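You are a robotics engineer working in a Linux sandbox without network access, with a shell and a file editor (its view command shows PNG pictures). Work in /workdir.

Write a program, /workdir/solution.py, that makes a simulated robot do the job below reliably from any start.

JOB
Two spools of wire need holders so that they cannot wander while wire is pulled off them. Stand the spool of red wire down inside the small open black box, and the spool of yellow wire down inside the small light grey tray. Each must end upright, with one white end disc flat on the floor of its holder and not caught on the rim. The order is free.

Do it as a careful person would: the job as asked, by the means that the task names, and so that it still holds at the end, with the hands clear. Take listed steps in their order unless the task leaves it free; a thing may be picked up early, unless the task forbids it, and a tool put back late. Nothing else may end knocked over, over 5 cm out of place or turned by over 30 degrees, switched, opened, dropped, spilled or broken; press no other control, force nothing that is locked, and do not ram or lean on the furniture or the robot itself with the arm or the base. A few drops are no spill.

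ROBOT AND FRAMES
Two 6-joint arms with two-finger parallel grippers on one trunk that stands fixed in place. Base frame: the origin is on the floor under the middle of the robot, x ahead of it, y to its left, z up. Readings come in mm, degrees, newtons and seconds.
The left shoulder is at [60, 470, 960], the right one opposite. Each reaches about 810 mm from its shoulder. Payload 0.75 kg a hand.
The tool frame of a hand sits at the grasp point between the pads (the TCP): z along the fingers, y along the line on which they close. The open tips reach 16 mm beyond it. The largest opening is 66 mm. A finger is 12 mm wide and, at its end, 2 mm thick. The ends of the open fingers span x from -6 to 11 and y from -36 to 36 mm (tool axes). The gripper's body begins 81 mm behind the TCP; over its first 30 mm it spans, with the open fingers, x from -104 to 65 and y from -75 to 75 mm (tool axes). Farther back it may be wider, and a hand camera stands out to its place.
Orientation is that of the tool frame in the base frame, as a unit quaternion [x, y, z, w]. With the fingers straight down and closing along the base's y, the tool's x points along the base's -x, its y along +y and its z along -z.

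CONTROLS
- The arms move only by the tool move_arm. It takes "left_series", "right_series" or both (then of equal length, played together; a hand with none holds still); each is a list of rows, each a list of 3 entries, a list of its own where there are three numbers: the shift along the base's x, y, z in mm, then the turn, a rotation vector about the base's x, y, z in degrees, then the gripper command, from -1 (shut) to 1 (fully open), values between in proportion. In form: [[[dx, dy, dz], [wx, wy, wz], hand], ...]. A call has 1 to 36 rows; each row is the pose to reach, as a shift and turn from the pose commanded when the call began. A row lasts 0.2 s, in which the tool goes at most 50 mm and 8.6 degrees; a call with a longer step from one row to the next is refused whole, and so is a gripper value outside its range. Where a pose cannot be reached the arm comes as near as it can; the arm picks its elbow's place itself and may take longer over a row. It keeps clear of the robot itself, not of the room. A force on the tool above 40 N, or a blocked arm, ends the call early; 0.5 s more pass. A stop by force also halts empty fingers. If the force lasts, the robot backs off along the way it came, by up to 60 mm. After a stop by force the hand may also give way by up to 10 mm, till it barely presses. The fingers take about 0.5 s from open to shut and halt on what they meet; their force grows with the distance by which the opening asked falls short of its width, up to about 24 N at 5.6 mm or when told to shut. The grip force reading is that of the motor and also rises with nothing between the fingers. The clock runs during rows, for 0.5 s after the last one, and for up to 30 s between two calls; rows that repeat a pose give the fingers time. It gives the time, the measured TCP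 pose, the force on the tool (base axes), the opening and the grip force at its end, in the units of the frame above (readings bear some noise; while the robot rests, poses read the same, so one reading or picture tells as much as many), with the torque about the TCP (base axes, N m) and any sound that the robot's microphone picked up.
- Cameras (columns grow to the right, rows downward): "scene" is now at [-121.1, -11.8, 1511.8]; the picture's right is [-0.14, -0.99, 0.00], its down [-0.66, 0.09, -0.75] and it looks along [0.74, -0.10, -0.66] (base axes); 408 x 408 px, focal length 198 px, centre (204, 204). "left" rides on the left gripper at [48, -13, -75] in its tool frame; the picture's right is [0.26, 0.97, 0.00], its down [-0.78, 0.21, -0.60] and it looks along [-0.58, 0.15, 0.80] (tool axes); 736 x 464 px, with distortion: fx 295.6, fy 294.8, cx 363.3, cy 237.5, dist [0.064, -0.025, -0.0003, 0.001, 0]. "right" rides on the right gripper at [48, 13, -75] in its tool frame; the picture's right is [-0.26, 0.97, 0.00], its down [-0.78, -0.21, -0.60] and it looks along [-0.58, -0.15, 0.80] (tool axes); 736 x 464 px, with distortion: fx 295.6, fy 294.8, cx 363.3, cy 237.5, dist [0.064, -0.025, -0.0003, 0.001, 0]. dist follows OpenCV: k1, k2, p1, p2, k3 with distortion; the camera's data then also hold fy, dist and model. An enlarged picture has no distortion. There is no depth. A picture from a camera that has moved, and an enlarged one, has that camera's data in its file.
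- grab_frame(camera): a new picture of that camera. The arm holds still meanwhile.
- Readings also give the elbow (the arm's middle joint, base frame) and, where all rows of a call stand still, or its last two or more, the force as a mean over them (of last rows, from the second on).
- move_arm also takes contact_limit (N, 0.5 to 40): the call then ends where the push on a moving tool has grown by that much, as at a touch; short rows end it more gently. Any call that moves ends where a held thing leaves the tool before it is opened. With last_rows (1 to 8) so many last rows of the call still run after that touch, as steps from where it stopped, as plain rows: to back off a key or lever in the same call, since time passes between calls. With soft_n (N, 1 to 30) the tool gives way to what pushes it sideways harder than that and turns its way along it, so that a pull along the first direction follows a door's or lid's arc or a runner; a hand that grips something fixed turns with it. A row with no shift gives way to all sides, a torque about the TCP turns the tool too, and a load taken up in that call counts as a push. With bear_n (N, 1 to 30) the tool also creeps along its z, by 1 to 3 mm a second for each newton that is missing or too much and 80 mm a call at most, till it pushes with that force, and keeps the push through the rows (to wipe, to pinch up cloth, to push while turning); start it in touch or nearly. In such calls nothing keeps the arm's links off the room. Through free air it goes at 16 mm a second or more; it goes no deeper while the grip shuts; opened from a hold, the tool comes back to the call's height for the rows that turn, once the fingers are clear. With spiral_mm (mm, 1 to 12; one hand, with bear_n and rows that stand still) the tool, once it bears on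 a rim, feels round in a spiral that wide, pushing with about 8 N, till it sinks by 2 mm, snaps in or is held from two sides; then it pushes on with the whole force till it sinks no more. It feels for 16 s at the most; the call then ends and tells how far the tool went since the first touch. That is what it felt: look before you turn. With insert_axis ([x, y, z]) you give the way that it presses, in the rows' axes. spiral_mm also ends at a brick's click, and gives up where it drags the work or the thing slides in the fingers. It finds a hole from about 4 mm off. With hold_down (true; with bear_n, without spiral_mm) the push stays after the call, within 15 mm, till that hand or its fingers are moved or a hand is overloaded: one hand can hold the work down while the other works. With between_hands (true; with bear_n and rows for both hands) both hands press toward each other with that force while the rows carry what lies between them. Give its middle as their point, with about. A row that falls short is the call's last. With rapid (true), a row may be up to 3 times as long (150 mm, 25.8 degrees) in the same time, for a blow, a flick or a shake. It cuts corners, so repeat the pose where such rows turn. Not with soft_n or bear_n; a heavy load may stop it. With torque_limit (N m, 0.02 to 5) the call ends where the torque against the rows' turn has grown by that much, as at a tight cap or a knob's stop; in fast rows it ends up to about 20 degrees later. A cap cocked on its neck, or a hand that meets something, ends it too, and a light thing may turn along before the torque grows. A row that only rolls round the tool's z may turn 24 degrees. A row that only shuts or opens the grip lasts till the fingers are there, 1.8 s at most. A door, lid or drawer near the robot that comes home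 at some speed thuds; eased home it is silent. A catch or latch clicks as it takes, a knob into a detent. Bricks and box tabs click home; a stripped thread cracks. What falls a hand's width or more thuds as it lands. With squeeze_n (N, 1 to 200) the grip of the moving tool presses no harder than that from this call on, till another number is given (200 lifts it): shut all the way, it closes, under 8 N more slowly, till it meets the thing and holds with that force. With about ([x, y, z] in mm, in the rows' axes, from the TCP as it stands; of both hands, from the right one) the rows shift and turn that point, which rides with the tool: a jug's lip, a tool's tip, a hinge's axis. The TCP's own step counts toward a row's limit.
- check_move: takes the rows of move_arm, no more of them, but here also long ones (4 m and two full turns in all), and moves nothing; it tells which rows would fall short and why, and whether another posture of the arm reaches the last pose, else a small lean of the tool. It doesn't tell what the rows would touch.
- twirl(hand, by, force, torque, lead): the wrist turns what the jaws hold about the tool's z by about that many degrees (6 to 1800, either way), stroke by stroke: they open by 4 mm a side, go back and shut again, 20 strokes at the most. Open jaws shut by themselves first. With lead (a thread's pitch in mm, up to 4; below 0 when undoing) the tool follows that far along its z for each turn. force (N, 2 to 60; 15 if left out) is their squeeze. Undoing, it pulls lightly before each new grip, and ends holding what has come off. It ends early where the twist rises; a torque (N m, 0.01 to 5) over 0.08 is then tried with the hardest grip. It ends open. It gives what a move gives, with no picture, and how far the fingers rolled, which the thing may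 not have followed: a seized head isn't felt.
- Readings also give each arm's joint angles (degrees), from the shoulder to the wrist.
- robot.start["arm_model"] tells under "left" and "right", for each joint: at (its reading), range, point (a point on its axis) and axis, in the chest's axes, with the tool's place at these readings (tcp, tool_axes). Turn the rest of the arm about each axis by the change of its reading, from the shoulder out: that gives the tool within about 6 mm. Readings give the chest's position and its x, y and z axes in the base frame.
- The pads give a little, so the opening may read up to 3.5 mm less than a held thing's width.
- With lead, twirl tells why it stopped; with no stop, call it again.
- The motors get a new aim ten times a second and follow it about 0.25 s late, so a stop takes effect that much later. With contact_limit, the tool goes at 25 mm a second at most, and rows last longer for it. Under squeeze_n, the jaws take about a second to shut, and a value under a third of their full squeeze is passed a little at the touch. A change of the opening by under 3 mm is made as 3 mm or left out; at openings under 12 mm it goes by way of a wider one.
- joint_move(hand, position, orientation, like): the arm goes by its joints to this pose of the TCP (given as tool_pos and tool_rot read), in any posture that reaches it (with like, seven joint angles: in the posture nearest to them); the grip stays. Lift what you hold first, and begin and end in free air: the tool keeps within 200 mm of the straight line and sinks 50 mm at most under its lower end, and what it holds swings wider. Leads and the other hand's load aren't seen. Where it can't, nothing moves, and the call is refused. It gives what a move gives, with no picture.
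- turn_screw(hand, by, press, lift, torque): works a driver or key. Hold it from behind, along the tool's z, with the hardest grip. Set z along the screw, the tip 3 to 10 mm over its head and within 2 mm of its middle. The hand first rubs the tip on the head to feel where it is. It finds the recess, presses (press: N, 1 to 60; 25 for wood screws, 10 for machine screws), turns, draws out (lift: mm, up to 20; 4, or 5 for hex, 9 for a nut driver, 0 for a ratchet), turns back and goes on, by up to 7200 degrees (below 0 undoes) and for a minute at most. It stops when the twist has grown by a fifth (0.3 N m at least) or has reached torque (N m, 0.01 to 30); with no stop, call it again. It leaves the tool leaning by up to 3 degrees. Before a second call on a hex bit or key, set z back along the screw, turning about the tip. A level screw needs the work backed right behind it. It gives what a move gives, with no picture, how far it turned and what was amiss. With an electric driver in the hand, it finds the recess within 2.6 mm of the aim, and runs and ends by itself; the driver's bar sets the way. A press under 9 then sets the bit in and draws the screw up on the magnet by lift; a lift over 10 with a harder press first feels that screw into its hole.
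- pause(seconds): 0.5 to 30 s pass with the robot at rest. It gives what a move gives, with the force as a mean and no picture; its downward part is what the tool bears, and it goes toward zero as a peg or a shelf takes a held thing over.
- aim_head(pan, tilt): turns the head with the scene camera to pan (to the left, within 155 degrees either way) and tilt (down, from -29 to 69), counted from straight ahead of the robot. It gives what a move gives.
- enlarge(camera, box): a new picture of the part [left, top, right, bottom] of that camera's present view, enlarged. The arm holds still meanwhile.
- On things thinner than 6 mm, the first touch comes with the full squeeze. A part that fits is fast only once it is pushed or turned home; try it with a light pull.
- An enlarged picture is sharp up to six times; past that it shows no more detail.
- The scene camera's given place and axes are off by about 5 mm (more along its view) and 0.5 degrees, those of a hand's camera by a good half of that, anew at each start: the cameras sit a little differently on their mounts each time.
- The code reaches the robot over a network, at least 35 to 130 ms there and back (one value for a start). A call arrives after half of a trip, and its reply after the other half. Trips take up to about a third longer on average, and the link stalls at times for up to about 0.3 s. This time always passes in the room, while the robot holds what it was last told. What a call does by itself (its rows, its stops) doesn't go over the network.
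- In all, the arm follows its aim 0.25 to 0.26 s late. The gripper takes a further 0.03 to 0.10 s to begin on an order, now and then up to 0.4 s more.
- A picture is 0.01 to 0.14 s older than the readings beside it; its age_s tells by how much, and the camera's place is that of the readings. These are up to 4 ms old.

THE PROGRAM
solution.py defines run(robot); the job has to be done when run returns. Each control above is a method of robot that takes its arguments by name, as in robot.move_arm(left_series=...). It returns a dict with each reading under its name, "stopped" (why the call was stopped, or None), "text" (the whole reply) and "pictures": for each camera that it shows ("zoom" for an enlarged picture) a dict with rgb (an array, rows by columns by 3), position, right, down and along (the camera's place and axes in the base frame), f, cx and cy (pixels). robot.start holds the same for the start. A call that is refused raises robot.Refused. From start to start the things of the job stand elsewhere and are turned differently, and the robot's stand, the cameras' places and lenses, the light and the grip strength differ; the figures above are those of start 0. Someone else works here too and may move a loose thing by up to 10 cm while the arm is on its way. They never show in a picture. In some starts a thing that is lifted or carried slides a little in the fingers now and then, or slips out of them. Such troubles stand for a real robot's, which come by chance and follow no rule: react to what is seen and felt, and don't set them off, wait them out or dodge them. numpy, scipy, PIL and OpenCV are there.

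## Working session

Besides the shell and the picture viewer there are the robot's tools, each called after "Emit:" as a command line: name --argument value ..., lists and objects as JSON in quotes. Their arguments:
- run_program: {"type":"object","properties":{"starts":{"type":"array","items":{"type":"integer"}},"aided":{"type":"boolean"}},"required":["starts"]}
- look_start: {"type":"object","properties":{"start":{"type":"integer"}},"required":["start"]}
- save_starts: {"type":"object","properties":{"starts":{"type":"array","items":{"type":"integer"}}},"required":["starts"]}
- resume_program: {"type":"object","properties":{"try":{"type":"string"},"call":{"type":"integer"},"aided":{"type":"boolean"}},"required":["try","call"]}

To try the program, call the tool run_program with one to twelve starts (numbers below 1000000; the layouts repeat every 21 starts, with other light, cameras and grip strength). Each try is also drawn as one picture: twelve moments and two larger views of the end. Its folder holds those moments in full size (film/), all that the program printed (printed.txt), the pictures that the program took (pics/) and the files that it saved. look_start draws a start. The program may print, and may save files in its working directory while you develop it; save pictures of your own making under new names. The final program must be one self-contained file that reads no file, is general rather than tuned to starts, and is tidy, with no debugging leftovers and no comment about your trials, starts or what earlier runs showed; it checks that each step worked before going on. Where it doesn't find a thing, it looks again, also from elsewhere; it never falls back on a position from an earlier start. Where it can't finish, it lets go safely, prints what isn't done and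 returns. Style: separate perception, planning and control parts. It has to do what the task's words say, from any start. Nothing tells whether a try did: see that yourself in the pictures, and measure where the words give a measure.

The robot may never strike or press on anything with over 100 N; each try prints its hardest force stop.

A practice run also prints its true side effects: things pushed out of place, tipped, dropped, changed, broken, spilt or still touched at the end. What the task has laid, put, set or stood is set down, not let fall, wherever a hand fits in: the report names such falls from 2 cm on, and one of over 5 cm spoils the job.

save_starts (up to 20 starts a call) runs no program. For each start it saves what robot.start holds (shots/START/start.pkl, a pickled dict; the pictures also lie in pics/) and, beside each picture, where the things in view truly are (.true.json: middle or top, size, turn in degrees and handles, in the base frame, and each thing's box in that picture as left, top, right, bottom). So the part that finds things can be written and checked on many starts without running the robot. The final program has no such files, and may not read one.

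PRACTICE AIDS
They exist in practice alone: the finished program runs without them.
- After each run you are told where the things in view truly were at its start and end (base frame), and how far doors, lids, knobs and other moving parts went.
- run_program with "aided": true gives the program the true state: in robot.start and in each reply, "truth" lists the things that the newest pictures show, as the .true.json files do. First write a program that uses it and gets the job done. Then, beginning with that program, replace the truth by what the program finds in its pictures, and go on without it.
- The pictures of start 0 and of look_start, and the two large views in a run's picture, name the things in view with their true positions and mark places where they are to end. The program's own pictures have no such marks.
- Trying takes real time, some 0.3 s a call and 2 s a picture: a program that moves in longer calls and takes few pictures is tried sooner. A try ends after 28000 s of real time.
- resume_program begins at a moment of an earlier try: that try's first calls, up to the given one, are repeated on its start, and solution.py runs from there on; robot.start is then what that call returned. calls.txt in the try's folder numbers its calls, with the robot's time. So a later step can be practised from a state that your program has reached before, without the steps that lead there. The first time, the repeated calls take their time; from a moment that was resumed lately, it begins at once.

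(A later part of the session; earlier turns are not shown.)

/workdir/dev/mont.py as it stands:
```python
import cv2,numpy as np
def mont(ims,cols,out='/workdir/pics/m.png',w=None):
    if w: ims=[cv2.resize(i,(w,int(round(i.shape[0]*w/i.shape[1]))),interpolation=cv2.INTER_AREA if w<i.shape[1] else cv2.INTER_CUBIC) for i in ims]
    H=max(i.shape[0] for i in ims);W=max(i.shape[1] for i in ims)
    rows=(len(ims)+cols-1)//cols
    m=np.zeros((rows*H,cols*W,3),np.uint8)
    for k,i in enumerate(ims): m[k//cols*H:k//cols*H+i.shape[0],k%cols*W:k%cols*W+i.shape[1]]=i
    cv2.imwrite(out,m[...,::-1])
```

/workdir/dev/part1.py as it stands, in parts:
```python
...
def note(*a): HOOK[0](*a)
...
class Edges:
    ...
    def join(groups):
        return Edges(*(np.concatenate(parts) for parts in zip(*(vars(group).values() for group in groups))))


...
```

```bash
cd /workdir; cat dev/part2.py
```

```text
from part1 import *
#---

# =============================================================================
# Planning
# =============================================================================

FINGERS_DOWN = np.diag([-1.0, 1.0, -1.0])
GRIP_POINT = np.array([3.0, 0.0, 2.0])
EASY_REACH = 580.0
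FULL_REACH = 601.0


class Arm:
    """Kinematics of one arm, from the robot's own description of it."""
    JOINTS = [0, 1, 3, 4, 5, 6]

    def __init__(self, start, side):
        model = start["arm_model"][side]
        chest = Pose(np.array(start["chest axes"]).T, np.array(start["chest position"]))
        self.side = side
        self.zero = np.array(model["at"])[self.JOINTS]
        self.ranges = np.array(model["range"])[self.JOINTS]
        self.points = chest.apply(model["point"])[self.JOINTS]
        self.axes = unit(np.array(model["axis"])[self.JOINTS] @ chest.rot.T)
        tool_axes = Rotation.from_matrix(chest.rot @ np.array(model["tool_axes"]).T).as_matrix()
        self.tool = Pose(tool_axes, chest.apply(model["tcp"]))
        self.shoulder = self.points[1]
        self.wrist = self.tool.local(self.points[4])

    def forward(self, joints, point=np.zeros(3)):
        """The tool's pose, and how a point of the tool shifts and turns with each joint."""
        link, pivots, axes = Pose.level(np.zeros(3)), [], []
        for pivot, axis, rot in zip(self.points, self.axes, turn(self.axes * (joints - self.zero)[:, None])):
            pivots.append(link.apply(pivot))
            axes.append(link.rot @ axis)
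            link = link @ Pose(rot, pivot - rot @ pivot)
        tool = link @ self.tool
        return tool, np.vstack([np.radians(np.cross(axes, tool.apply(point) - pivots)).T, np.transpose(axes)])

    def inverse(self, tool):
        """The joint angles for a pose, with the elbow and the wrist bent the way they are at the start."""
        def bend(cosine, now):
            return np.sign(now) * np.degrees(np.arccos(np.clip(cosine, -1, 1))) - now

        post, hinge, _, forearm, pitch, roll = self.axes
        upper, lower = self.points[2] - self.shoulder, self.points[4] - self.points[2]
        target = tool.apply(self.wrist) - self.shoulder
        base = swing(post, upper + lower, target)
        span = (target @ target - upper @ upper - lower @ lower) / np.sqrt(4 * (upper @ upper) * (lower @ lower))
        elbow = bend(span, swing(hinge, upper, lower))
        shoulder = swing(hinge, upper + turn(hinge * elbow) @ lower, target @ turn(post * base))
        rest = (turn(post * base) @ turn(hinge * (shoulder + elbow))).T @ tool.rot @ self.tool.rot.T
        wrist = bend(forearm @ rest @ roll, swing(pitch, forearm, roll))
        twist = swing(forearm, turn(pitch * wrist) @ roll, rest @ roll)
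        spin = swing(roll, pitch, (turn(forearm * twist) @ turn(pitch * wrist)).T @ rest @ pitch)
        return wrap(self.zero + [base, shoulder, elbow, twist, wrist, spin])

    def stretch(self, tool):
        return float(np.linalg.norm(tool.apply(self.wrist) - self.shoulder))

    def distance(self, points):
        """Level distance from the shoulder."""
        return np.linalg.norm((points - self.shoulder)[..., :2], axis=-1)

    def strain(self, tool):
        """A cost for holding the tool so; infinite out of reach, near a joint's end or with a straight wrist."""
        stretch = self.stretch(tool)
        if stretch > EASY_REACH + 12:
            return np.inf
        joints = self.inverse(tool)
        twist, wrist, spin = np.abs(joints[3:])
        if np.any(joints < self.ranges[:, 0] + 12) or np.any(joints > self.ranges[:, 1] - 12):
            return np.inf
        if wrist < 18 or twist > 110:
            return np.inf
        return max(stretch - EASY_REACH, 0.0) + 0.06 * (twist + spin) + 0.4 * max(30 - wrist, 0.0)

    def within_reach(self, tool, point):
        """The pose, leaned outward about a point of the tool as far as it takes to reach it."""
        place = tool.apply(point)
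        sideways = turn(UP * heading(place - self.shoulder))[:, 1]
        for _ in range(60):
            if self.stretch(tool) <= FULL_REACH:
                break
            tool = tool_at(place, turn(-0.5 * sideways) @ tool.rot, point)
        return tool


def tool_turn(yaw, lean):
    """Fingers that close across the direction `yaw` and point down, `lean` degrees toward it."""
    return turn(UP * yaw) @ turn([0.0, -lean, 0.0]) @ FINGERS_DOWN


def tool_at(place, rot, point=GRIP_POINT):
    """The pose with this turn that has a point of the tool at that place."""
    return Pose(rot, place - rot @ point)


def backed(tool, distance):
    """The pose drawn back along the fingers."""
    return tool.shifted(-distance * tool.axis)


@dataclass
class Grip:
    """A way to hold a spool: the tool's pose in the spool's frame, and its lean when the spool rests."""
    tool: Pose
    lean: float
    width: float
    cost: float


def rim_grip(lean, depth):
    """Across the edge of one disc, the fingertips reaching `depth` beyond its face."""
    point = np.array([GRIP_POINT[0], 0.0, Fingers.TIP_Z - depth])
    return Grip(tool_at(Spool.HALF * UP, tool_turn(0.0, lean), point), lean, 2 * Spool.RADIUS, 2.0 * (14 - depth))


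RIM_GRIPS = [rim_grip(lean, depth) for depth in (14.0, 8.0) for lean in sorted(range(-50, 51, 5), key=abs)]
FACE_GRIP = Grip(tool_at(np.array([18.0, 0.0, 0.0]), np.array([[0.0, 0, -1], [-1, 0, 0], [0, 1, 0]])),
                 0.0, 2 * Spool.HALF, 70.0)


@dataclass
class Plan:
    """How one arm moves a spool: into its holder, or to `goal` on the bench if `holder` is None."""
    side: str
    colour: str
    grip: Grip
    spool: Pose
    rot: np.ndarray
    goal: Pose
    holder: Holder
    obstacles: np.ndarray
    cost: float


def room_for_hand(tool, obstacles):
    """How far the open fingers, and how far the gripper's body with its camera, are from hitting anything."""
    def nearest(gaps):
        gaps = np.array(gaps)
        return float((np.linalg.norm(np.maximum(gaps, 0.0), axis=0) + np.minimum(gaps.max(0), 0.0)).min())

    x, y, z = tool.local(obstacles).T
    up = np.maximum(Fingers.TIP_Z - z, 0.0)
    fingers = nearest([np.maximum(x - 10 - 0.2 * up, -1 - 0.4 * up - x),
                       np.maximum(np.abs(y) - 35 - 0.5 * up, 33 - np.abs(y)), z - Fingers.TIP_Z])
    body = nearest([np.maximum(x - 72, -104 - x), np.abs(y) - 75, z + 62])
    tips, corners = grid([-1.0, 10.0], [-35.0, 35.0], [Fingers.TIP_Z]), grid([-104.0, 72.0], [-75.0, 75.0], [-62.0])
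    return (min(fingers, tool.apply(tips)[:, 2].min() - BENCH_Z),
            min(body, tool.apply(corners)[:, 2].min() - BENCH_Z))


def pose_cost(arm, tool, obstacles, wanted_room):
    """A cost for having the hand at this pose round a spool; infinite where it can't be there."""
    lean = 180 - tool.tilt
    if lean > 56 or arm.stretch(tool.shifted(50 * UP)) > FULL_REACH:
        return np.inf
    strain = arm.strain(tool)
    if not np.isfinite(strain):
        return np.inf
    fingers, body = room_for_hand(tool, obstacles)
    if fingers < -2 or body < 12:
        return np.inf
    return 0.3 * lean + strain + 3 * max(wanted_room - fingers, 0) + 10 * max(3 - fingers, 0) + 0.7 * max(35 - body, 0)


def best_pick(arm, grip, spool, obstacles):
    """The cost of taking a spool with this grip, and the spool's pose so turned that the grip fits best."""
    options = [end.spun(angle) for end in (spool, spool.flipped()) for angle in range(0, 360, 6)]
    costs = [pose_cost(arm, option @ grip.tool, obstacles, 10.0) for option in options]
    return min(costs), options[int(np.argmin(costs))]


def upright(rot, held):
    """The tool's turn near this one that has the held spool upright."""
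    return turn_onto(rot @ held.axis, UP) @ rot


def resting(rot, held, place):
    """The tool pose with this turn at which the held spool has its lowest point at the height of `place`."""
    return tool_at(place + Spool.hang(rot @ held.rot) * UP, rot, held.pos)


def best_rest(arm, grip, place, holder, obstacles):
    """The cost of setting a spool down with this grip, and the tool's turn for it.

    On the open bench the spool may be let go while it still leans a little; it then settles by itself.
    """
    best, held = (np.inf, None), grip.tool.inverse()
    for left_over in (0.0,) if holder or abs(grip.lean) < 30 else (0.0, 10.0, 20.0):
        for yaw in range(0, 360, 6):
            rot = tool_turn(yaw, grip.lean - np.sign(grip.lean) * left_over)
            cost = 0.7 * left_over + pose_cost(arm, resting(rot, held, place), obstacles, 6.0 if holder else 10.0)
            if cost < best[0]:
                best = (cost, rot)
    return best


def plan_move(arm, scene, colour, spool, goal, holder, bound=np.inf):
    """The best plan for this arm that costs less than `bound`, or None."""
    obstacles, best = scene.obstacles(colour), None
    place = goal.pos - holder.depth * UP if holder else goal.pos
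    for grip in RIM_GRIPS + [FACE_GRIP]:
        cost = grip.cost + (2 * max(abs(grip.lean) - holder.lean_limit, 0) if holder else 0)
        if cost + 0.3 * abs(grip.lean) >= bound or (spool.tilt < 1 and grip.lean < 0):
            continue
        pick_cost, turned = best_pick(arm, grip, spool, obstacles)
        if cost + pick_cost < bound:
            rest_cost, rot = best_rest(arm, grip, place, holder, obstacles)
            if cost + pick_cost + rest_cost < bound:
                bound = cost + pick_cost + rest_cost
                best = Plan(arm.side, colour, grip, turned, rot, goal, holder, obstacles, bound)
    return best


def plan_into_holder(arms, scene, colour, spool):
    goal, best = scene.holders[colour], None
    if spool.tilt < 1 and all(np.linalg.norm(other.pos - goal.pos) > 55 for other in scene.other_spools(colour)):
        for arm in arms:
            bound = best.cost if best else np.inf
            best = plan_move(arm, scene, colour, spool, goal, HOLDERS[colour], bound) or best
    return best


def bench_places(free, near, arms, count):
    """Free places close to a point that these arms reach with ease, the best first."""
    points, room = free
    costs = 0.2 * np.linalg.norm((points - near)[:, :2], axis=1) + np.maximum(85 - room, 0)
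    for arm in arms:
        costs += np.maximum(np.abs(arm.distance(points) - 460) - 100, 0)
    places = []
    for point in points[np.argsort(costs)]:
        if point[0] < 560 and all(np.linalg.norm(point - place) > 90 for place in places):
            places.append(point)
        if len(places) == count:
            break
    return places


def plan_job(arms, scene, colour):
    """The next move for this spool: into its holder, or first to a better place on the bench, or None."""
    spool, detour = scene.spools[colour], 30.0
    best = plan_into_holder(arms, scene, colour, spool)
    if best and best.cost < 2 * detour:
        return best
    bound = best.cost if best else np.inf
    last_arm = min(arms, key=lambda arm: arm.distance(scene.holders[colour].pos))
    for arm in arms:
        for place in bench_places(scene.free, spool.pos, [arm, last_arm], 2):
            then = plan_into_holder([last_arm], scene, colour, Pose.level(place + Spool.HALF * UP))
            if then:
                plan = plan_move(arm, scene, colour, spool, Pose.level(place), None, bound - then.cost - detour)
                if plan:
                    best, bound = plan, plan.cost + then.cost + detour
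    return best


def next_plan(arms, scene, colours):
    """The next move for the first of these spools for which there is one, or None."""
    plans = (plan_job(arms, scene, colour) for colour in colours if scene.shows(colour))
    return next(filter(None, plans), None)


def carry_height(obstacles, start, end):
    """The height for a spool's lowest point at which it clears everything on a straight way."""
    way = (end - start)[:2]
    offsets = (obstacles - start)[:, :2]
    shares = np.clip(offsets @ way / max(way @ way, 1.0), 0, 1)
    in_the_way = np.linalg.norm(offsets - shares[:, None] * way, axis=1) < Spool.RADIUS + 20
    return obstacles[in_the_way, 2].max(initial=BENCH_Z + 28) + 16
```

```bash
cd /workdir; cat dev/part3.py; cat dev/part4.py
```

```text
from part2 import *
#---

# =============================================================================
# Control
# =============================================================================

OPEN, SHUT = 1.0, -1.0


class Setback(Exception):
    """A step did not work; the job is taken up again from a new look at the bench."""


def seen(pose, name):
    if pose is None:
        raise Setback(f"the {name} is not to be seen where it was")
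    return pose


def attempt(label, step, *arguments):
    """Run a step; tell whether it worked."""
    try:
        step(*arguments)
    except Setback as setback:
        print(f"{label}: {setback}")
        return False
    return True


class Friction:
    """Learns how far each joint's command must lead it: a sag, plus a band in the way that it moves."""
    BAND = np.array([0.15, 1.15, 0.4, 0.08, 0.22, 0.15])
    NOISE = np.array([0.05, 0.08, 0.17, 0.1, 0.2, 0.12])
    SAG_PER_METRE = np.array([0.0, -4.0, -4.0, 0.0, 2.0, 0.0])

    def __init__(self):
        self.state = np.stack([np.zeros(6), self.BAND], axis=1)
        self.cover = np.array([np.diag([0.5 ** 2, (0.1 * band) ** 2]) for band in self.BAND])

    def lead(self, ways, reach):
        return self.state[:, 0] + self.SAG_PER_METRE * (reach - 300) / 1000 + ways * self.state[:, 1]

    def doubt(self, distance):
        """The longer a move, the more the sag may have changed."""
        self.cover[:, 0, 0] += (self.NOISE * (1 + min(distance / 60, 4))) ** 2
        self.cover[:, 1, 1] += (0.015 * self.BAND) ** 2

    def learn(self, lead, ways, reach):
        """Kalman update from the lead that a move ended with."""
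        effect = np.stack([np.ones(6), ways], axis=1)
        link = np.einsum("jab,jb->ja", self.cover, effect)
        gain = link / ((link * effect).sum(1) + self.NOISE ** 2)[:, None] * np.abs(ways)[:, None]
        self.state += gain * (lead - self.lead(ways, reach))[:, None]
        self.state[:, 1] = np.clip(self.state[:, 1], 0.4 * self.BAND, 1.8 * self.BAND)
        self.cover -= gain[:, :, None] * link[:, None, :]


class Hand:
    """One arm with its gripper and camera. Its poses are readings, set right by what the camera saw."""
    MAX_ROWS = 36

    def __init__(self, robot, side):
        self.robot, self.side = robot, side
        self.arm = Arm(robot.start, side)
        self.friction = Friction()
        self.skew, self.offset = np.eye(3), np.zeros(3)
        self.grip, self.held = OPEN, None
        self._read(robot.start)
        self._anchor()
        self.mount = self.reading.inverse() @ View(robot.start["pictures"][side]).camera
        self.calibration = 0.0

    def _read(self, reply):
        rot = Rotation.from_quat(reply[f"{self.side}_tool_rot"]).as_matrix()
        self.reading = Pose(rot, np.array(reply[f"{self.side}_tool_pos"], float))
        self.gap = reply[f"{self.side}_finger_gap"]
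        coarse = np.array(reply[f"{self.side}_joint angles"])[Arm.JOINTS]
        tool, jacobian = self.arm.forward(coarse)
        self.joints = coarse + np.linalg.solve(jacobian.T @ jacobian + np.eye(6),
                                               jacobian.T @ tool.step_to(self.reading))

    def _reach(self, joints):
        return self.arm.distance(self.arm.forward(joints)[0].apply(self.arm.wrist))

    def _lead(self, joints):
        return self.friction.lead(self.ways, self._reach(joints))

    def _anchor(self):
        """Take it that the arm is told to be where it rests."""
        self.ways = np.zeros(6)
        self.command = self.joints + self._lead(self.joints)
        self.friction.doubt(np.inf)

    @property
    def pose(self):
        return Pose(self.skew @ self.reading.rot, self.reading.pos + self.offset)

    def _as_read(self, pose, point):
        return self.arm.within_reach(Pose(self.skew.T @ pose.rot, pose.pos - self.offset), point)

    def _send(self, commands):
        """Play joint commands as rows."""
        while commands:
            told, rows = self.command, []
            origin = last = self.arm.forward(told)[0]
            while commands and len(rows) < self.MAX_ROWS:
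                tool = self.arm.forward(commands[0])[0]
                step = last.step_to(tool)
                if np.linalg.norm(step[:3]) > 47 or np.linalg.norm(step[3:]) > 8.2:
                    commands.insert(0, (self.command + commands[0]) / 2)
                    continue
                self.command, last = commands.pop(0), tool
                row = origin.step_to(tool)
                rows.append([row[:3].tolist(), row[3:].tolist(), self.grip])
            try:
                reply = self.robot.move_arm(**{f"{self.side}_series": rows})
            except self.robot.Refused as refusal:
                self.command = told
                raise Setback(str(refusal)) from refusal
            self._read(reply)
            lag = last.step_to(self.reading)
            if reply["stopped"] or np.linalg.norm(lag[:3]) > 60 or np.linalg.norm(lag[3:]) > 15:
                self._anchor()
                raise Setback(reply["stopped"] or "the arm fell short")

    def _follow(self, path, free):
        """Lead the joints along a path, each command running ahead by what friction takes."""
        start, commands = self.reading, []
        for before, after in zip([self.joints] + path, path):
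            self.ways = np.where(np.abs(after - before) > 0.004, np.sign(after - before), self.ways)
            commands.append(after + self._lead(after))
        self._send(commands + commands[-1:])
        if free:
            self.friction.doubt(np.linalg.norm(self.reading.pos - start.pos))
            self.friction.learn(self.command - self.joints, self.ways, self._reach(self.joints))

    def travel(self, pose, point=GRIP_POINT, pace=25.0):
        """Take a point of the tool along a straight line, easing in and out."""
        goal = self._as_read(pose, point)
        start, end = self.joints, self.arm.inverse(goal)
        begin, finish = self.reading.apply(point), goal.apply(point)
        count = 2 + int(1.5 * max(np.linalg.norm(finish - begin) / pace, np.abs(end - start).max() / 6))
        path = []
        for share in np.arange(1, count + 1) / count:
            share = share * share * (3 - 2 * share)
            rot = self.arm.forward(start + share * (end - start))[0].rot
            tool = tool_at(begin + share * (finish - begin), rot, point)
            path.append(self.arm.inverse(self.arm.within_reach(tool, point)))
        self._follow(path, free=True)

    def nudge(self, pose, point=GRIP_POINT, free=True):
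        """A short step that puts a point of the tool before its turn and spares a joint a slight reversal."""
        goal = self._as_read(pose, point)
        jacobian = self.arm.forward(self.joints, point)[1]
        error = np.r_[goal.apply(point) - self.reading.apply(point), self.reading.step_to(goal)[3:]]
        weights = np.array([10.0, 10.0, 5.0, 1.0, 1.0, 0.5])
        damping = np.full(6, 0.15)
        for _ in range(3):
            step = np.linalg.solve(jacobian.T * weights @ jacobian + np.diag(damping), jacobian.T * weights @ error)
            damping[(step * self.ways < 0) & (np.abs(step) < 0.25 * Friction.BAND)] = 1e6
        count = 3 + int(np.linalg.norm(error[:3]) / 7)
        shares = np.r_[0.05, np.arange(1, count + 1) / count]
        self._follow([self.joints + share * step for share in shares], free)

    def go(self, pose, point=GRIP_POINT):
        step = self.pose.step_to(pose)
        if np.linalg.norm(step[:3]) > 30 or np.linalg.norm(step[3:]) > 8:
            self.travel(pose, point, pace=15.0)
        else:
            self.nudge(pose, point)

    def set_grip(self, grip):
        self.grip, self.held = grip, None
        self._send([self.command] * 3)

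    def still_holds(self):
        """Whether the fingers, read anew, are still kept apart by the thing they took."""
        if self.held:
            self._read(self.robot.pause(seconds=0.5))
        return bool(self.held) and self.gap > 20

    def look(self):
        """A picture from the hand's camera, with the fingers blanked out."""
        view = View(self.robot.grab_frame(camera=self.side)["pictures"][self.side])
        view.camera = self.pose @ self.mount
        if self.calibration < 0.95 and self.grip == OPEN:
            self._calibrate(view)
        view.hide(self.pose, Fingers(self.gap).hulls())
        return view

    def _calibrate(self, view):
        """Find where the camera really sits, from where it sees the fingers."""
        fit = fit_model(view, Fingers(self.gap), self.pose, [3, 3, 3, 0.1, 0.1, 0.1], 5)
        if fit.good(max(0.7, self.calibration)):
            self.mount = fit.pose.inverse() @ view.camera
            self.calibration = fit.support
            view.camera = self.pose @ self.mount

    def level_by(self, thing, height):
        """Set the hand's pose right by a thing known to stand level at that height. Returns the thing's pose."""
        fix = turn_onto(thing.axis, UP)
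        place = self.pose.pos + fix @ (thing.pos - self.pose.pos)
        rise = (height - place[2]) * UP
        self.skew, self.offset = fix @ self.skew, self.offset + rise
        return Pose(fix @ thing.rot, place + rise)

    def park(self):
        """Up and out to the side, clear of the things and of the head camera's view."""
        if self.pose.pos[2] < BENCH_Z + 90:
            self.travel(Pose(self.pose.rot, np.r_[self.pose.pos[:2], BENCH_Z + 120]))
        place = np.array([250.0, 380.0 * np.sign(self.arm.shoulder[1]), BENCH_Z + 250])
        if np.linalg.norm(self.pose.pos - place) > 40:
            self.travel(Pose(tool_turn(0.0, 0.0), place), pace=40.0)


class Lookout:
    """Looks over the bench with the head camera, and with the hand cameras for what that misses."""

    def __init__(self, robot, hands):
        self.robot, self.hands = robot, hands
        robot.aim_head(pan=0, tilt=52)
        self.wide = View(robot.grab_frame(camera="scene")["pictures"]["scene"])

    def zoom(self, centre, half=155.0):
        size = min(half * self.wide.scale(centre), len(self.wide.rgb) / 2)
        pixel = np.clip(self.wide.project(centre), size, len(self.wide.rgb) - size)
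        box = np.r_[pixel - size, pixel + size].tolist()
        return View(self.robot.enlarge(camera="scene", box=box)["pictures"]["zoom"])

    def overview(self):
        return self.zoom(np.array([450.0, 0.0, BENCH_Z]), 430.0)

    def _further_views(self):
        """Closer and wider looks from the head, then looks from each hand. Each with a way to see closer."""
        for centre in grid([330.0, 560.0], [0.0, 330.0, -330.0], [BENCH_Z]):
            yield self.zoom(centre, 250.0), self.zoom
        for hand in self.hands:
            for x, y in ((300.0, 100.0), (450.0, 130.0), (380.0, 400.0)):
                place = np.array([x, y * np.sign(hand.arm.shoulder[1]), BENCH_Z + 180])
                if attempt("looking round", hand.travel, Pose(tool_turn(0.0, -10.0), place)):
                    view = hand.look()
                    yield view, lambda _, view=view: view
            self._clear_view()

    def _clear_view(self):
        for hand in self.hands:
            any(attempt("parking", hand.park) for _ in range(2))

    def survey(self):
        """The scene, looked at from more places till it shows both spools and both holders. Parks the hands."""
        self._clear_view()
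        view = self.overview()
        scene = Scene({}, {}, [], free_places(view))
        read_view(scene, view, self.zoom)
        views = self._further_views()
        while not all(map(scene.shows, HOLDERS)) and (further := next(views, None)):
            read_view(scene, *further)
        self._clear_view()
        return scene
from part3 import *
#---

# =============================================================================
# The job
# =============================================================================

ROUNDS = 16
FOOT = np.array([0.0, 0.0, -Spool.HALF])
STANDOFFS = (80.0, 28.0, 9.0, 0.0)


def pick(hand, plan):
    """Bring the fingers round the spool by sight, step by step, and shut them."""
    spool, stage = plan.spool, 0
    hand.travel(backed(spool @ plan.grip.tool, STANDOFFS[0]), pace=35.0)
    for step in range(18):
        spool = seen(track_spool(hand.look(), SPOOLS[plan.colour], spool, hand.pose, known=step > 0), "spool")
        if plan.spool.tilt < 1 and spool.tilt < 10 and abs(spool.pos[2] - plan.spool.pos[2]) < 10:
            spool = hand.level_by(spool, plan.spool.pos[2])
        goal = spool @ plan.grip.tool
        miss = np.abs(backed(goal, STANDOFFS[stage]).local(hand.pose.apply(GRIP_POINT)) - GRIP_POINT)
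        note('pick miss', STANDOFFS[stage], miss, 'turn', hand.pose.step_to(goal)[3:])
        if STANDOFFS[stage] == 0 and np.all(miss < [3.5, 2.5, 2.5]):
            break
        if stage == 0 or (miss[0] < 4.5 and miss[1] < 2.5):
            stage = min(stage + 1, len(STANDOFFS) - 1)
        elif miss[0] > 12 or miss[1] > 8:
            stage = 1
        hand.go(backed(goal, STANDOFFS[stage]))
    else:
        raise Setback("the fingers did not come round the spool")
    held = hand.pose.inverse() @ spool
    hand.set_grip(SHUT)
    note('gap', hand.gap)
    if abs(hand.gap - plan.grip.width + 1) > 4:
        raise Setback("the fingers did not shut on the spool")
    hand.held = held


def check_grip(hand, plan):
    """Look how the spool now sits in the fingers. Returns the view with the spool blanked out."""
    view = hand.look()
    spool = track_held(view, SPOOLS[plan.colour], hand.pose @ hand.held, hand.pose)
    if spool is None:
        raise Setback("the spool has slipped")
    hand.held = hand.pose.inverse() @ spool
    view.hide(spool, Spool.hulls(1.5))
    return view


def underside(hand):
    """The height of the held spool's lowest point."""
    spool = hand.pose @ hand.held
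    return spool.pos[2] - Spool.hang(spool.rot)


def lift(hand, height):
    for _ in range(2):
        missing = height - underside(hand)
        if missing > 5:
            hand.go(hand.pose.shifted(missing * UP))


def carry(hand, rot, place, height):
    hand.travel(resting(rot, hand.held, np.r_[place[:2], height]), hand.held.pos, pace=22.0)


def touch_down(hand, rest):
    """Lower the spool till the arm lags behind its command. Returns how far above `rest` that was."""
    point = hand.held.pos
    hand.go(rest.shifted(5 * UP), point)
    for depth in (3.0, 7.0, 11.0, 15.0):
        hand.nudge(rest.shifted(-depth * UP), point, free=False)
        above = hand.pose.apply(point)[2] - rest.apply(point)[2]
        note('touch', depth, above)
        if above + depth > 2.5:
            break
    return above


def release(hand):
    hand.set_grip(OPEN)
    hand.travel(backed(hand.pose, 55.0), pace=14.0)


def lower_into(hand, plan):
    """Centre the spool over its holder by sight, and lower it onto the holder's floor. Returns the holder's pose."""
    holder, pose = plan.holder, plan.goal
    for step in range(20):
        pose = seen(track_holder(check_grip(hand, plan), holder, pose, known=step > 0), holder.name)
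        spool = hand.pose @ hand.held
        lowest = underside(hand) - pose.pos[2]
        room = (holder.play - np.abs(pose.local(spool.apply(FOOT))[:2])).min()
        rot = upright(plan.rot, hand.held)
        note('place', pose.local(spool.apply(FOOT)), spool.tilt, room, hand.held.pos, hand.gap)
        if lowest < -3.5 and room > -2:
            break
        if lowest > 10:
            height = 6.0
        else:
            height = -8.0 if room > 1.3 and spool.tilt < 3 else 4.0
        hand.go(resting(rot, hand.held, pose.pos + height * UP), hand.held.apply(FOOT))
    else:
        raise Setback(f"the spool did not go into the {holder.name}")
    if touch_down(hand, resting(rot, hand.held, pose.pos - holder.depth * UP)) > 8:
        raise Setback(f"the spool stuck in the {holder.name}")
    return pose


def check_seat(hand, plan, spool, pose):
    """Look whether the spool, let go at `spool`, stands flat in its holder at `pose`."""
    view = hand.look()
    spool = seen(track_spool(view, SPOOLS[plan.colour], spool, hand.pose, known=True), "spool")
    view.hide(spool, Spool.hulls(1.5))
    pose = seen(track_holder(view, plan.holder, pose, known=True), plan.holder.name)
    note('seated', (pose.inverse() @ spool).apply(FOOT), (pose.inverse() @ spool).tilt)
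    if not plan.holder.seats(pose, spool, slack=5.0):
        raise Setback(f"the spool is not flat in the {plan.holder.name}")


def move_spool(hand, plan):
    pick(hand, plan)
    height = max(carry_height(plan.obstacles, plan.spool.pos, plan.goal.pos), underside(hand) + 15)
    lift(hand, height)
    check_grip(hand, plan)
    if plan.holder:
        carry(hand, upright(plan.rot, hand.held), plan.goal.pos, height)
        pose = lower_into(hand, plan)
        spool = hand.pose @ hand.held
        release(hand)
        check_seat(hand, plan, spool, pose)
    else:
        carry(hand, plan.rot, plan.goal.pos, height)
        check_grip(hand, plan)
        touch_down(hand, resting(plan.rot, hand.held, plan.goal.pos))
        release(hand)


def let_go(hand, plan, lookout):
    """After a setback: set down on a free place what the hand still holds, and draw back with open fingers."""
    if hand.still_holds():
        places = bench_places(free_places(lookout.overview()), hand.pose.pos, [hand.arm], 1)
        place = places[0] if places else np.r_[plan.spool.pos[:2], BENCH_Z]
        height = carry_height(plan.obstacles, hand.pose.pos, place)
        lift(hand, height)
        attempt("letting go", check_grip, hand, plan)
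        rot = upright(plan.rot, hand.held) if plan.holder else plan.rot
        carry(hand, rot, place, height)
        touch_down(hand, resting(rot, hand.held, place))
    elif hand.held:
        hand.held = None
        hand.travel(hand.pose.shifted(40 * UP))
    release(hand)


def run(robot):
    hands = {side: Hand(robot, side) for side in ("left", "right")}
    arms = [hand.arm for hand in hands.values()]
    lookout = Lookout(robot, list(hands.values()))
    order, placed, idle_rounds = list(HOLDERS), set(), 0
    scene = lookout.survey()
    for _ in range(ROUNDS):
        note('scene', {k: (p.pos, round(p.tilt)) for k, p in scene.spools.items()}, {k: (p.pos, round(p.yaw)) for k, p in scene.holders.items()})
        plan = next_plan(arms, scene, [colour for colour in order if colour not in placed])
        idle_rounds = 0 if plan else idle_rounds + 1
        if len(placed) == len(HOLDERS) or idle_rounds == 2:
            break
        if plan:
            note('plan', plan.colour, plan.side, bool(plan.holder), plan.goal.pos, 'lean', plan.grip.lean, 'gc', plan.grip.cost, 'cost', plan.cost)
            hand = hands[plan.side]
            if not attempt(f"{plan.colour} spool", move_spool, hand, plan):
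                any(attempt("letting go", let_go, hand, plan, lookout) for _ in range(3))
                order.sort(key=lambda colour: colour == plan.colour)
            elif plan.holder:
                placed.add(plan.colour)
        scene = lookout.survey()
        placed = set(filter(scene.seated, placed))
    for colour, holder in HOLDERS.items():
        print(f"{colour} spool in the {holder.name}: {'done' if colour in placed else 'NOT done'}")
```

```bash
cd /workdir; cat dev/wrapper.py dev/wrapper_h.py dev/harness.py dev/devtrace.py dev/lg.sh dev/ovm.py; cat dev/scen.json; cat solution.py
```

```text
import sys
sys.path.insert(0,'/workdir/dev')
import devtrace, part4
def run(robot): devtrace.run_traced(part4,robot)
import sys
sys.path.insert(0,'/workdir/dev')
import devtrace, part4, harness
def run(robot):
    harness.install(part4)
    devtrace.run_traced(part4,robot)
"""dev only: lets the spool fall at a chosen offset from a holder, to practise the recovery"""
import json,os,numpy as np,fcntl
def take():
    return json.load(open('/workdir/dev/scen.json')).get(os.getcwd().split('start')[-1])
def install(M):
    s=take();print(s)
    if not s: return
    if 'blind' in s:
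        rv=M.read_view;import part3;n={'n':0}
        def read_view(scene,view,closer):
            n['n']+=1
            if n['n']<=s['blind']: return
            rv(scene,view,closer)
        part3.read_view=read_view;return
    st={'done':False};ms=M.move_spool;pj=M.plan_job
    def plan_job(arms,scene,colour):
        st['scene']=scene
        if not st['done'] and colour!=s['colour']: return None
        if st['done'] and s.get('only',True) and colour!=s['colour']: return None
        return pj(arms,scene,colour)
    def move_spool(hand,plan,*a):
        if st['done']: return ms(hand,plan,*a)
        if 'shift' in s:
            lw=M.lower_into
            def once(hand,plan):
                M.lower_into=lw;st['done']=True;return lw(hand,plan)
            M.lower_into=once
            plan.goal=plan.goal.shifted(np.array([*s['shift'],0.0]));return ms(hand,plan,*a)
        M.pick(hand,plan)
        h=M.BENCH_Z+s.get('h',46);M.lift(hand,h);M.check_grip(hand,plan)
        name=s.get('over',plan.colour);holder=M.HOLDERS[name];pose=st['scene'].holders[name]
        rot=M.upright(plan.rot,hand.held)
        M.carry(hand,rot,pose.pos,h)
        pose=M.track_holder(M.check_grip(hand,plan),holder,pose,False)
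        p=pose.apply([*s['off'],0.0]);p[2]=h
        hand.go(M.resting(rot,hand.held,p),hand.held.pos)
        held=hand.held;hand.set_grip(M.OPEN);st['done']=True
        hand.travel(hand.pose.shifted(40*M.UP))
        raise M.Setback('HARNESS drop')
    import part2;part2.plan_job=plan_job;M.move_spool=move_spool
"""dev wrapper: logs calls, fits and overlays"""
import sys,pickle,os,time,traceback
sys.path.insert(0,'/workdir/dev')
import numpy as np,cv2
np.set_printoptions(suppress=True,linewidth=250,precision=1)
def attach(M,robot):
    from viz import draw
    os.makedirs('ov',exist_ok=True)
    f=open('log.txt','w');st={'n':0,'t':0,'views':{}};recs=[]
    pickle.dump(robot.start,open('start.pkl','wb'))
    def say(*a): print(f"[{st['n']} {st['t']}]",*a,file=f,flush=True)
    class R:
        Refused=robot.Refused;start=robot.start
        def __getattr__(s,name):
            def call(**kw):
                o=getattr(robot,name)(**kw);st['n']+=1;st['t']=o.get('t',st['t'])
                extra=[l for l in o['text'].split('\n') if not l.startswith(('left_','right_','chest','head','t:','left joints','right joints','taken')) and 'times; it has' not in l]
                if o.get('stopped') or extra: say('!!',name,extra)
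                if name=='enlarge' and 'truth' in o and kw['box'][2]-kw['box'][0]>150:
                    say('TRUTH',[(t['name'][:3]+t['name'][-3:],t['centre'],t.get('tilt'),t['yaw']) for t in o['truth'] if 'centre' in t and t['name'] in('red wire spool','yellow wire spool','antistatic box','offcut tray')])
                recs.append((name,kw,{k:v for k,v in o.items() if k!='pictures'}))
                return o
            return call
    def note(*a):
        if len(a)==5 and isinstance(a[1],M.View):
            tag,view,model,fit,prior=a
            if fit is None: say(tag,'NONE');items=[(model,prior,(255,0,0))]
            else:
                say(tag,type(model).__name__,'sup %.2f n %d'%(fit.support,fit.count),'d',prior.step_to(fit.pose),'merit %.0f'%fit.merit);items=[(model,fit.pose,(0,255,0) if fit.good() else (255,0,0))]
            if st['views'].get('v') is not view: st['views']={'v':view,'items':[]}
            st['views']['items']+=items
            hand=view.rgb.shape[1]>500
            cv2.imwrite(f"ov/{st['n']:03d}.jpg",draw(view,st['views']['items'],k=1.5 if hand else 3,crop=(130,0,600,330) if hand else (86,122,322,286))[...,::-1])
        else: say(*[round(float(x),2) if isinstance(x,float) else x for x in a])
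    M.HOOK[0]=note
    H=M.Hand;fo=H._follow
    def follow(self,path,free,*a,**k):
        j0=self.joints;r='STOP'
        try: fo(self,path,free,*a,**k);r=''
        finally:
            e=self.arm.forward(path[-1])[0].step_to(self.reading)
            say('  move',self.side,len(path),'to',self.reading.pos,'err',e,'dq',np.array2string(path[-1]-j0,precision=2),'qerr',np.array2string(self.joints-path[-1],precision=2),'band',np.array2string(self.friction.state[:,1],precision=2),'gap',self.gap,r)
    H._follow=follow
    return R(),say,recs
def run_traced(M,robot):
    r,say,recs=attach(M,robot)
    try: M.run(r)
    except Exception:
        say(traceback.format_exc());raise
    finally: pickle.dump(recs,open('recs.pkl','wb'))
#!/bin/bash
# usage: lg.sh run from to
awk -v a=${2:-0} -v b=${3:-9999} '{n=substr($1,2)+0; if(n>=a && n<=b) print}' /workdir/runs/$1/log.txt | sed -e 's/ dq \[.*\] gap/ gap/' -e 's/ sd \[.*//' -e 's/  */ /g' | cut -c1-${4:-200}
import sys,glob,cv2
from mont import mont
run=sys.argv[1];sel=sys.argv[2:]
fs=sorted(glob.glob(f'/workdir/runs/{run}/ov/*.jpg'))
if sel: fs=[f for f in fs if str(int(f[-7:-4])) in sel]
ims=[]
for f in fs:
    im=cv2.imread(f)[...,::-1].copy();cv2.putText(im,f[-7:-4],(5,25),0,0.9,(255,255,0),2);ims.append(im)
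n=len(ims);cols=1 if n==1 else 2 if n<=4 else 3 if n<=9 else 4
mont(ims,cols,w=min(900,1600//cols))
{"27":{"colour":"red","off":[0,14]},"47":{"colour":"red","off":[0,-36]},"43":{"colour":"red","shift":[-20,70]},"44":{"blind":7},"49":{"colour":"yellow","off":[25,10]},"50":{"colour":"red","over":"yellow","off":[0,0],"only":false}}
import sys
sys.path.insert(0,'/workdir/dev')
import devtrace, part4
def run(robot): devtrace.run_traced(part4,robot)
```

```bash
cd /workdir/dev; cp -r v2 /tmp/v2bak 2>/dev/null; mkdir -p v3; cp part?.py v3/
cat > build.py <<'EOF'
"""concatenate the parts into one self-contained solution"""
import sys
out=open('/workdir/dev/part0.py').read().rstrip('\n')+'\n'
for i in range(1,5):
    s=open(f'/workdir/dev/part{i}.py').read().split('#---\n',1)[1]
    s='\n'.join(l for l in s.split('\n') if not l.strip().startswith('note('))
    out+='\n\n'+s.strip('\n')+'\n'
dst=sys.argv[1] if len(sys.argv)>1 else '/workdir/solution.py'
open(dst,'w').write(out)
compile(out,dst,'exec')
print(dst,len(out.split('\n')),'lines; longest',max(map(len,out.split('\n'))))
EOF
python3 build.py /tmp/sol.py; python3 -m pyflakes /tmp/sol.py 2>&1 | head; cd /workdir; ./dev/lg.sh 015_start48 0 62 220
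```

```text
/tmp/sol.py 1365 lines; longest 119
python3.13: No module named pyflakes
[3 4.5] move left 12 to [ 248.1 381. 1007.7] err [-1.9 1. -2.3 0.1 0.3 0.2] gap 66.0 
[4 7.9] move right 13 to [ 248.1 -381.3 1007.3] err [-1.9 -1.3 -2.7 -0.1 0.3 0.1] gap 66.0 
[5 7.9] TRUTH [('redool', [334.0, 41.0, 779.0], 0, 4.0), ('yelool', [252.0, -48.0, 779.0], 0, 149.0), ('offray', [376.0, -198.0, 770.0], 0, 75.0), ('antbox', [429.0, 115.0, 775.0], 0, 68.0)]
[6 7.9] spool Spool sup 1.00 n 152 d [ 0.1 0.2 -0. 0.4 -0.5 11. ] merit 96
[6 7.9] likeness 0.95 wire 0.98 tilt 0.6
[7 7.9] spool Spool sup 1.00 n 150 d [ 0. -0.1 -0. 0. -0.1 12.6] merit 90
[7 7.9] likeness 0.93 wire 0.98 tilt 0.09
[7 7.9] scene {'red': (array([329.4, 39.6, 779. ]), 0), 'yellow': (array([246.6, -50.4, 779. ]), 0)} {'red': (array([424. , 113.9, 790. ]), 68), 'yellow': (array([ 370.5, -201.3, 780. ]), 75)}
[7 7.9] plan red left True [424. 113.9 790. ] lean 0 gc 0.0 cost 0.34
[8 15.4] move left 18 to [332.3 36. 880.9] err [ 1.3 -1.1 0.9 -0.2 0.3 -0.3] gap 66.0 
[9 15.4] search 0.98
[9 15.4] fit Spool sup 1.00 n 125 d [ 2.4 -3.6 0.7 -1.4 -0.4 -0. ] merit 86
[9 15.4] pick miss 80.0 [0.3 0.2 0.2] turn [-1.2 -0.7 0.3]
[10 17.9] move left 7 to [333. 34.6 828.2] err [ 0.3 -1.3 -0.6 0.3 0.1 0.1] gap 66.0 
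[11 17.9] search 0.08
[11 17.9] fit NONE
[13 21.4] move left 7 to [332.2 34.4 881.1] err [-0.8 -0.3 -1.6 -0. -0. 0. ] gap 66.0 
[14 25.8] move left 18 to [ 245.9 382.9 1007.2] err [-4.1 2.9 -3.6 0.1 0. -0.1] gap 66.0 
[15 25.8] TRUTH [('redool', [290.0, 117.0, 779.0], 0, -1.0), ('yelool', [252.0, -48.0, 779.0], 0, 149.0), ('offray', [376.0, -198.0, 770.0], 0, 75.0), ('antbox', [429.0, 115.0, 775.0], 0, 68.0)]
[16 25.8] spool Spool sup 1.00 n 151 d [ 0.1 0.1 -0. 0.3 -0.6 12.3] merit 93
[16 25.8] likeness 0.91 wire 0.98 tilt 0.68
[17 25.8] spool Spool sup 1.00 n 152 d [ 0.6 -0.2 -0. 0. -0.3 12.8] merit 91
[17 25.8] likeness 0.92 wire 0.98 tilt 0.25
[17 25.8] scene {'red': (array([285.1, 116.4, 779. ]), 0), 'yellow': (array([246.7, -50.3, 779. ]), 0)} {'red': (array([424. , 113.9, 790. ]), 68), 'yellow': (array([ 370.5, -201.4, 780. ]), 75)}
[17 25.8] plan yellow right True [ 370.5 -201.4 780. ] lean 0 gc 0.0 cost 0.07
[18 33.2] move right 17 to [247.9 -44.7 879. ] err [-0. 2.8 -1. -0.2 0. -0.4] gap 66.0 
[19 33.2] search 0.93
[19 33.2] fit Spool sup 1.00 n 125 d [ 2.8 7.5 -0.9 1.2 -0.4 0. ] merit 85
[19 33.2] pick miss 80.0 [3.3 0.8 0. ] turn [ 1.3 -0.4 0.4]
[20 35.9] move right 7 to [249.5 -42.6 827.1] err [-0.5 -0.6 0. -0. 0.3 0.4] gap 66.0 
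[21 35.9] fit Spool sup 1.00 n 132 d [ 0.8 0.2 -0.4 -0.3 -0.1 0. ] merit 91
[21 35.9] pick miss 28.0 [1.4 0.7 0.5] turn [-0.3 -0.4 -0.4]
[22 38.0] move right 6 to [250. -42.9 805.2] err [-0.5 -0.9 -2.4 0.1 0.1 0.3] gap 66.0 
[23 38.0] fit Spool sup 0.98 n 128 d [-0.1 -0.1 -0.2 0. -0. -0. ] merit 84
[23 38.0] pick miss 9.0 [1.3 0.1 2.3] turn [ 0.1 -0.4 -0.4]
[24 39.7] move right 4 to [250.2 -42.6 799.8] err [-0.4 -0.8 1.3 -0.2 0. -0.2] gap 66.0 
[25 39.7] fit Spool sup 0.98 n 127 d [ 0. -0.1 0.2 0.1 0.1 0. ] merit 81
[25 39.7] pick miss 0.0 [0.8 0.1 1.2] turn [ 0.3 -0.1 0.1]
[26 41.4] gap 55.1
[27 43.4] move right 6 to [250. -41. 842.2] err [-0.7 0.9 -1.7 0. -0.3 -0. ] gap 55.1 
[28 43.4] held Spool sup 0.84 n 97 d [-0.2 -0.2 0.3 -0.4 0.2 -0. ] merit 54
[29 47.3] move right 15 to [ 372.1 -200.9 843.4] err [-0.1 -1.2 -0.1 0. -0.1 0.2] gap 55.1 
[30 47.3] held Spool sup 0.85 n 100 d [-0. 0. -0.1 0.1 0.2 0. ] merit 59
[30 47.3] search 0.39
[30 47.3] fit Holder sup 0.00 n 0 d [33. 18. 0. 0. 0. 0.] merit 0
[32 48.8] TRUTH [('redool', [290.0, 117.0, 779.0], 0, -1.0), ('yelool', [371.0, -205.0, 822.0], 1, 125.0), ('offray', [376.0, -198.0, 770.0], 0, 75.0), ('antbox', [429.0, 115.0, 775.0], 0, 68.0)]
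[33 48.8] held Spool sup 0.85 n 100 d [-0. 0. 0. 0. -0. -0.] merit 59
[34 52.0] move right 11 to [412.4 -73.8 846.5] err [ 0.8 0.6 3. 0.2 -0.4 -0.5] gap 55.1 
[35 54.0] move right 6 to [411.7 -74.5 803.5] err [ 0.1 -0.1 -1. 0. 0.1 -0.1] gap 55.1 
[36 55.5] move right 4 to [412.1 -74.3 800. ] err [ 0.4 0.2 3.5 0.2 -0.1 -0. ] gap 55.1 
[36 55.5] touch 3.0 0.5
[38 59.1] move right 7 to [411.9 -74.9 852.6] err [ 0.2 0.3 1. -0.1 -0.1 0.1] gap 66.0 
[39 63.7] move right 19 to [ 247.3 -380.7 1006.9] err [-2.7 -0.7 -1.7 -0.1 0.2 -0.1] gap 66.0 
[40 63.7] TRUTH [('redool', [290.0, 117.0, 779.0], 0, -1.0), ('yelool', [412.0, -78.0, 779.0], 0, 125.0), ('offray', [376.0, -198.0, 770.0], 0, 75.0), ('antbox', [429.0, 115.0, 775.0], 0, 68.0)]
[41 63.7] spool Spool sup 0.99 n 150 d [ 0.1 0.1 -0. 0.3 -0.6 12.2] merit 93
[41 63.7] likeness 0.9 wire 0.98 tilt 0.68
[42 63.7] spool Spool sup 1.00 n 154 d [ 0. 0.1 -0. -0.1 -0.5 -8.8] merit 103
[42 63.7] likeness 0.98 wire 0.98 tilt 0.55
[42 63.7] scene {'red': (array([285.1, 116.4, 779. ]), 0), 'yellow': (array([408. , -80.9, 779. ]), 0)} {'red': (array([424. , 113.9, 790. ]), 68), 'yellow': (array([ 370.5, -201.3, 780. ]), 75)}
[42 63.7] plan red left True [424. 113.9 790. ] lean 0 gc 0.0 cost 0.37
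[43 71.1] move left 14 to [285.7 110.7 878. ] err [-1. -3.1 -2.8 0.1 0.2 0.3] gap 66.0 
[44 71.1] search 0.97
[44 71.1] fit Spool sup 1.00 n 125 d [ 1.6 -1.9 -0. 0. 0.2 0. ] merit 87
[44 71.1] pick miss 80.0 [0.4 3. 2.7] turn [-0.1 -0. -0.3]
[45 73.3] move left 6 to [289.5 111.2 828.7] err [ 0.9 -0.7 -0. 0. -0.1 0.1] gap 66.0 
[46 73.3] fit Spool sup 1.00 n 132 d [ 0.7 -0.6 -0.3 0.1 -0. 0. ] merit 88
[46 73.3] pick miss 28.0 [0.2 0.3 0.2] turn [ 0.1 0. -0.1]
[47 75.5] move left 6 to [288.1 112.6 809.4] err [-0.8 1. -0.1 -0.3 -0.1 -0.4] gap 66.0 
[48 75.5] fit Spool sup 0.98 n 133 d [ 0.4 0.1 -0.4 0. 0.1 -0. ] merit 81
[48 75.5] pick miss 9.0 [1.9 0.6 0.4] turn [-0. -0.1 0.4]
[49 77.4] move left 5 to [291. 111.4 800. ] err [ 1.5 0. -0. 0. 0. -0.2] gap 66.0 
[50 77.4] fit Spool sup 0.98 n 126 d [ 0. -0.2 0. 0. 0. -0. ] merit 75
[50 77.4] pick miss 0.0 [0.4 1.4 0. ] turn [-0.1 -0.2 0.3]
[51 79.0] gap 54.8
[52 81.0] move left 6 to [292.6 111.2 846. ] err [ 1. 0.3 -0.1 0.3 -0. 0.2] gap 54.8 
[53 81.0] held Spool sup 0.97 n 111 d [ 1.2 0.9 0.2 0.2 -0.2 -0. ] merit 69
[54 84.3] !! move_arm ['stopped in row 11 (left hand): the held thing left the tool; the commanded pose is now the measured one']
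[54 84.3] move left 11 to [425.9 109.9 848. ] err [-0.5 -1.4 2.2 -0.4 -0.2 0.1] gap 0.0 STOP
[56 87.0] move left 4 to [424.6 110.7 885.1] err [-1.4 0.7 -2.9 0.5 0.2 -0. ] gap 0.0 
[58 90.8] move left 7 to [425.5 111.6 942. ] err [ 0.6 0.8 -0.1 -0. -0.1 0.1] gap 66.0 
[59 95.0] move left 17 to [ 248.5 383.5 1005.7] err [-1.5 3.5 -4.3 -0.2 0.5 0.1] gap 66.0 
[60 95.0] TRUTH [('redool', [446.0, 102.0, 790.0], 90, 69.0), ('yelool', [412.0, -78.0, 779.0], 0, 125.0), ('offray', [376.0, -198.0, 770.0], 0, 75.0), ('antbox', [437.0, 112.0, 775.0], 0, 69.0)]
[61 95.0] spool Spool sup 0.60 n 96 d [ -0.9 -0.5 0. -25.4 9. -5.7] merit 7
[61 95.0] likeness 0.76 wire 0.98 tilt 89.28
[62 95.0] spool Spool sup 1.00 n 155 d [ 2. 0.1 0. -0.1 -0.4 9. ] merit 103
[62 95.0] likeness 0.98 wire 0.98 tilt 0.42
[62 95.0] scene {'red': (array([442.6, 101.1, 788.1]), 89), 'yellow': (array([407.9, -80.9, 779. ]), 0)} {'red': (array([432.6, 110.6, 790. ]), 69), 'yellow': (array([ 370.5, -201.3, 780. ]), 75)}
[62 95.0] plan yellow right True [ 370.5 -201.3 780. ] lean 0 gc 0.0 cost 0.08
```

```bash
cd /workdir/dev; python3 ovm.py 015_start48 28 30; ls ../runs/015_start48 ../runs/015_start48/pics | head -80
```

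```text
../runs/015_start48:
calls.txt
film
film.png
log.txt
ov
pics
printed.txt
recs.pkl
solution.py
start.pkl

../runs/015_start48/pics:
000_left.json
000_left.png
000_right.json
000_right.png
000_scene.json
000_scene.png
002_scene.json
002_scene.png
006_zoom.json
006_zoom.png
007_zoom.json
007_zoom.png
008_zoom.json
008_zoom.png
011_left.json
011_left.png
013_left.json
013_left.png
018_zoom.json
018_zoom.png
019_zoom.json
019_zoom.png
020_zoom.json
020_zoom.png
024_right.json
024_right.png
026_right.json
026_right.png
028_right.json
028_right.png
031_right.json
031_right.png
034_right.json
034_right.png
037_right.json
037_right.png
039_zoom.json
039_zoom.png
040_right.json
040_right.png
049_zoom.json
049_zoom.png
050_zoom.json
050_zoom.png
052_zoom.json
052_zoom.png
055_left.json
055_left.png
057_left.json
057_left.png
059_left.json
059_left.png
062_left.json
062_left.png
065_left.json
065_left.png
074_zoom.json
074_zoom.png
075_zoom.json
075_zoom.png
076_zoom.json
076_zoom.png
080_right.json
080_right.png
082_right.json
082_right.png
084_right.json
```

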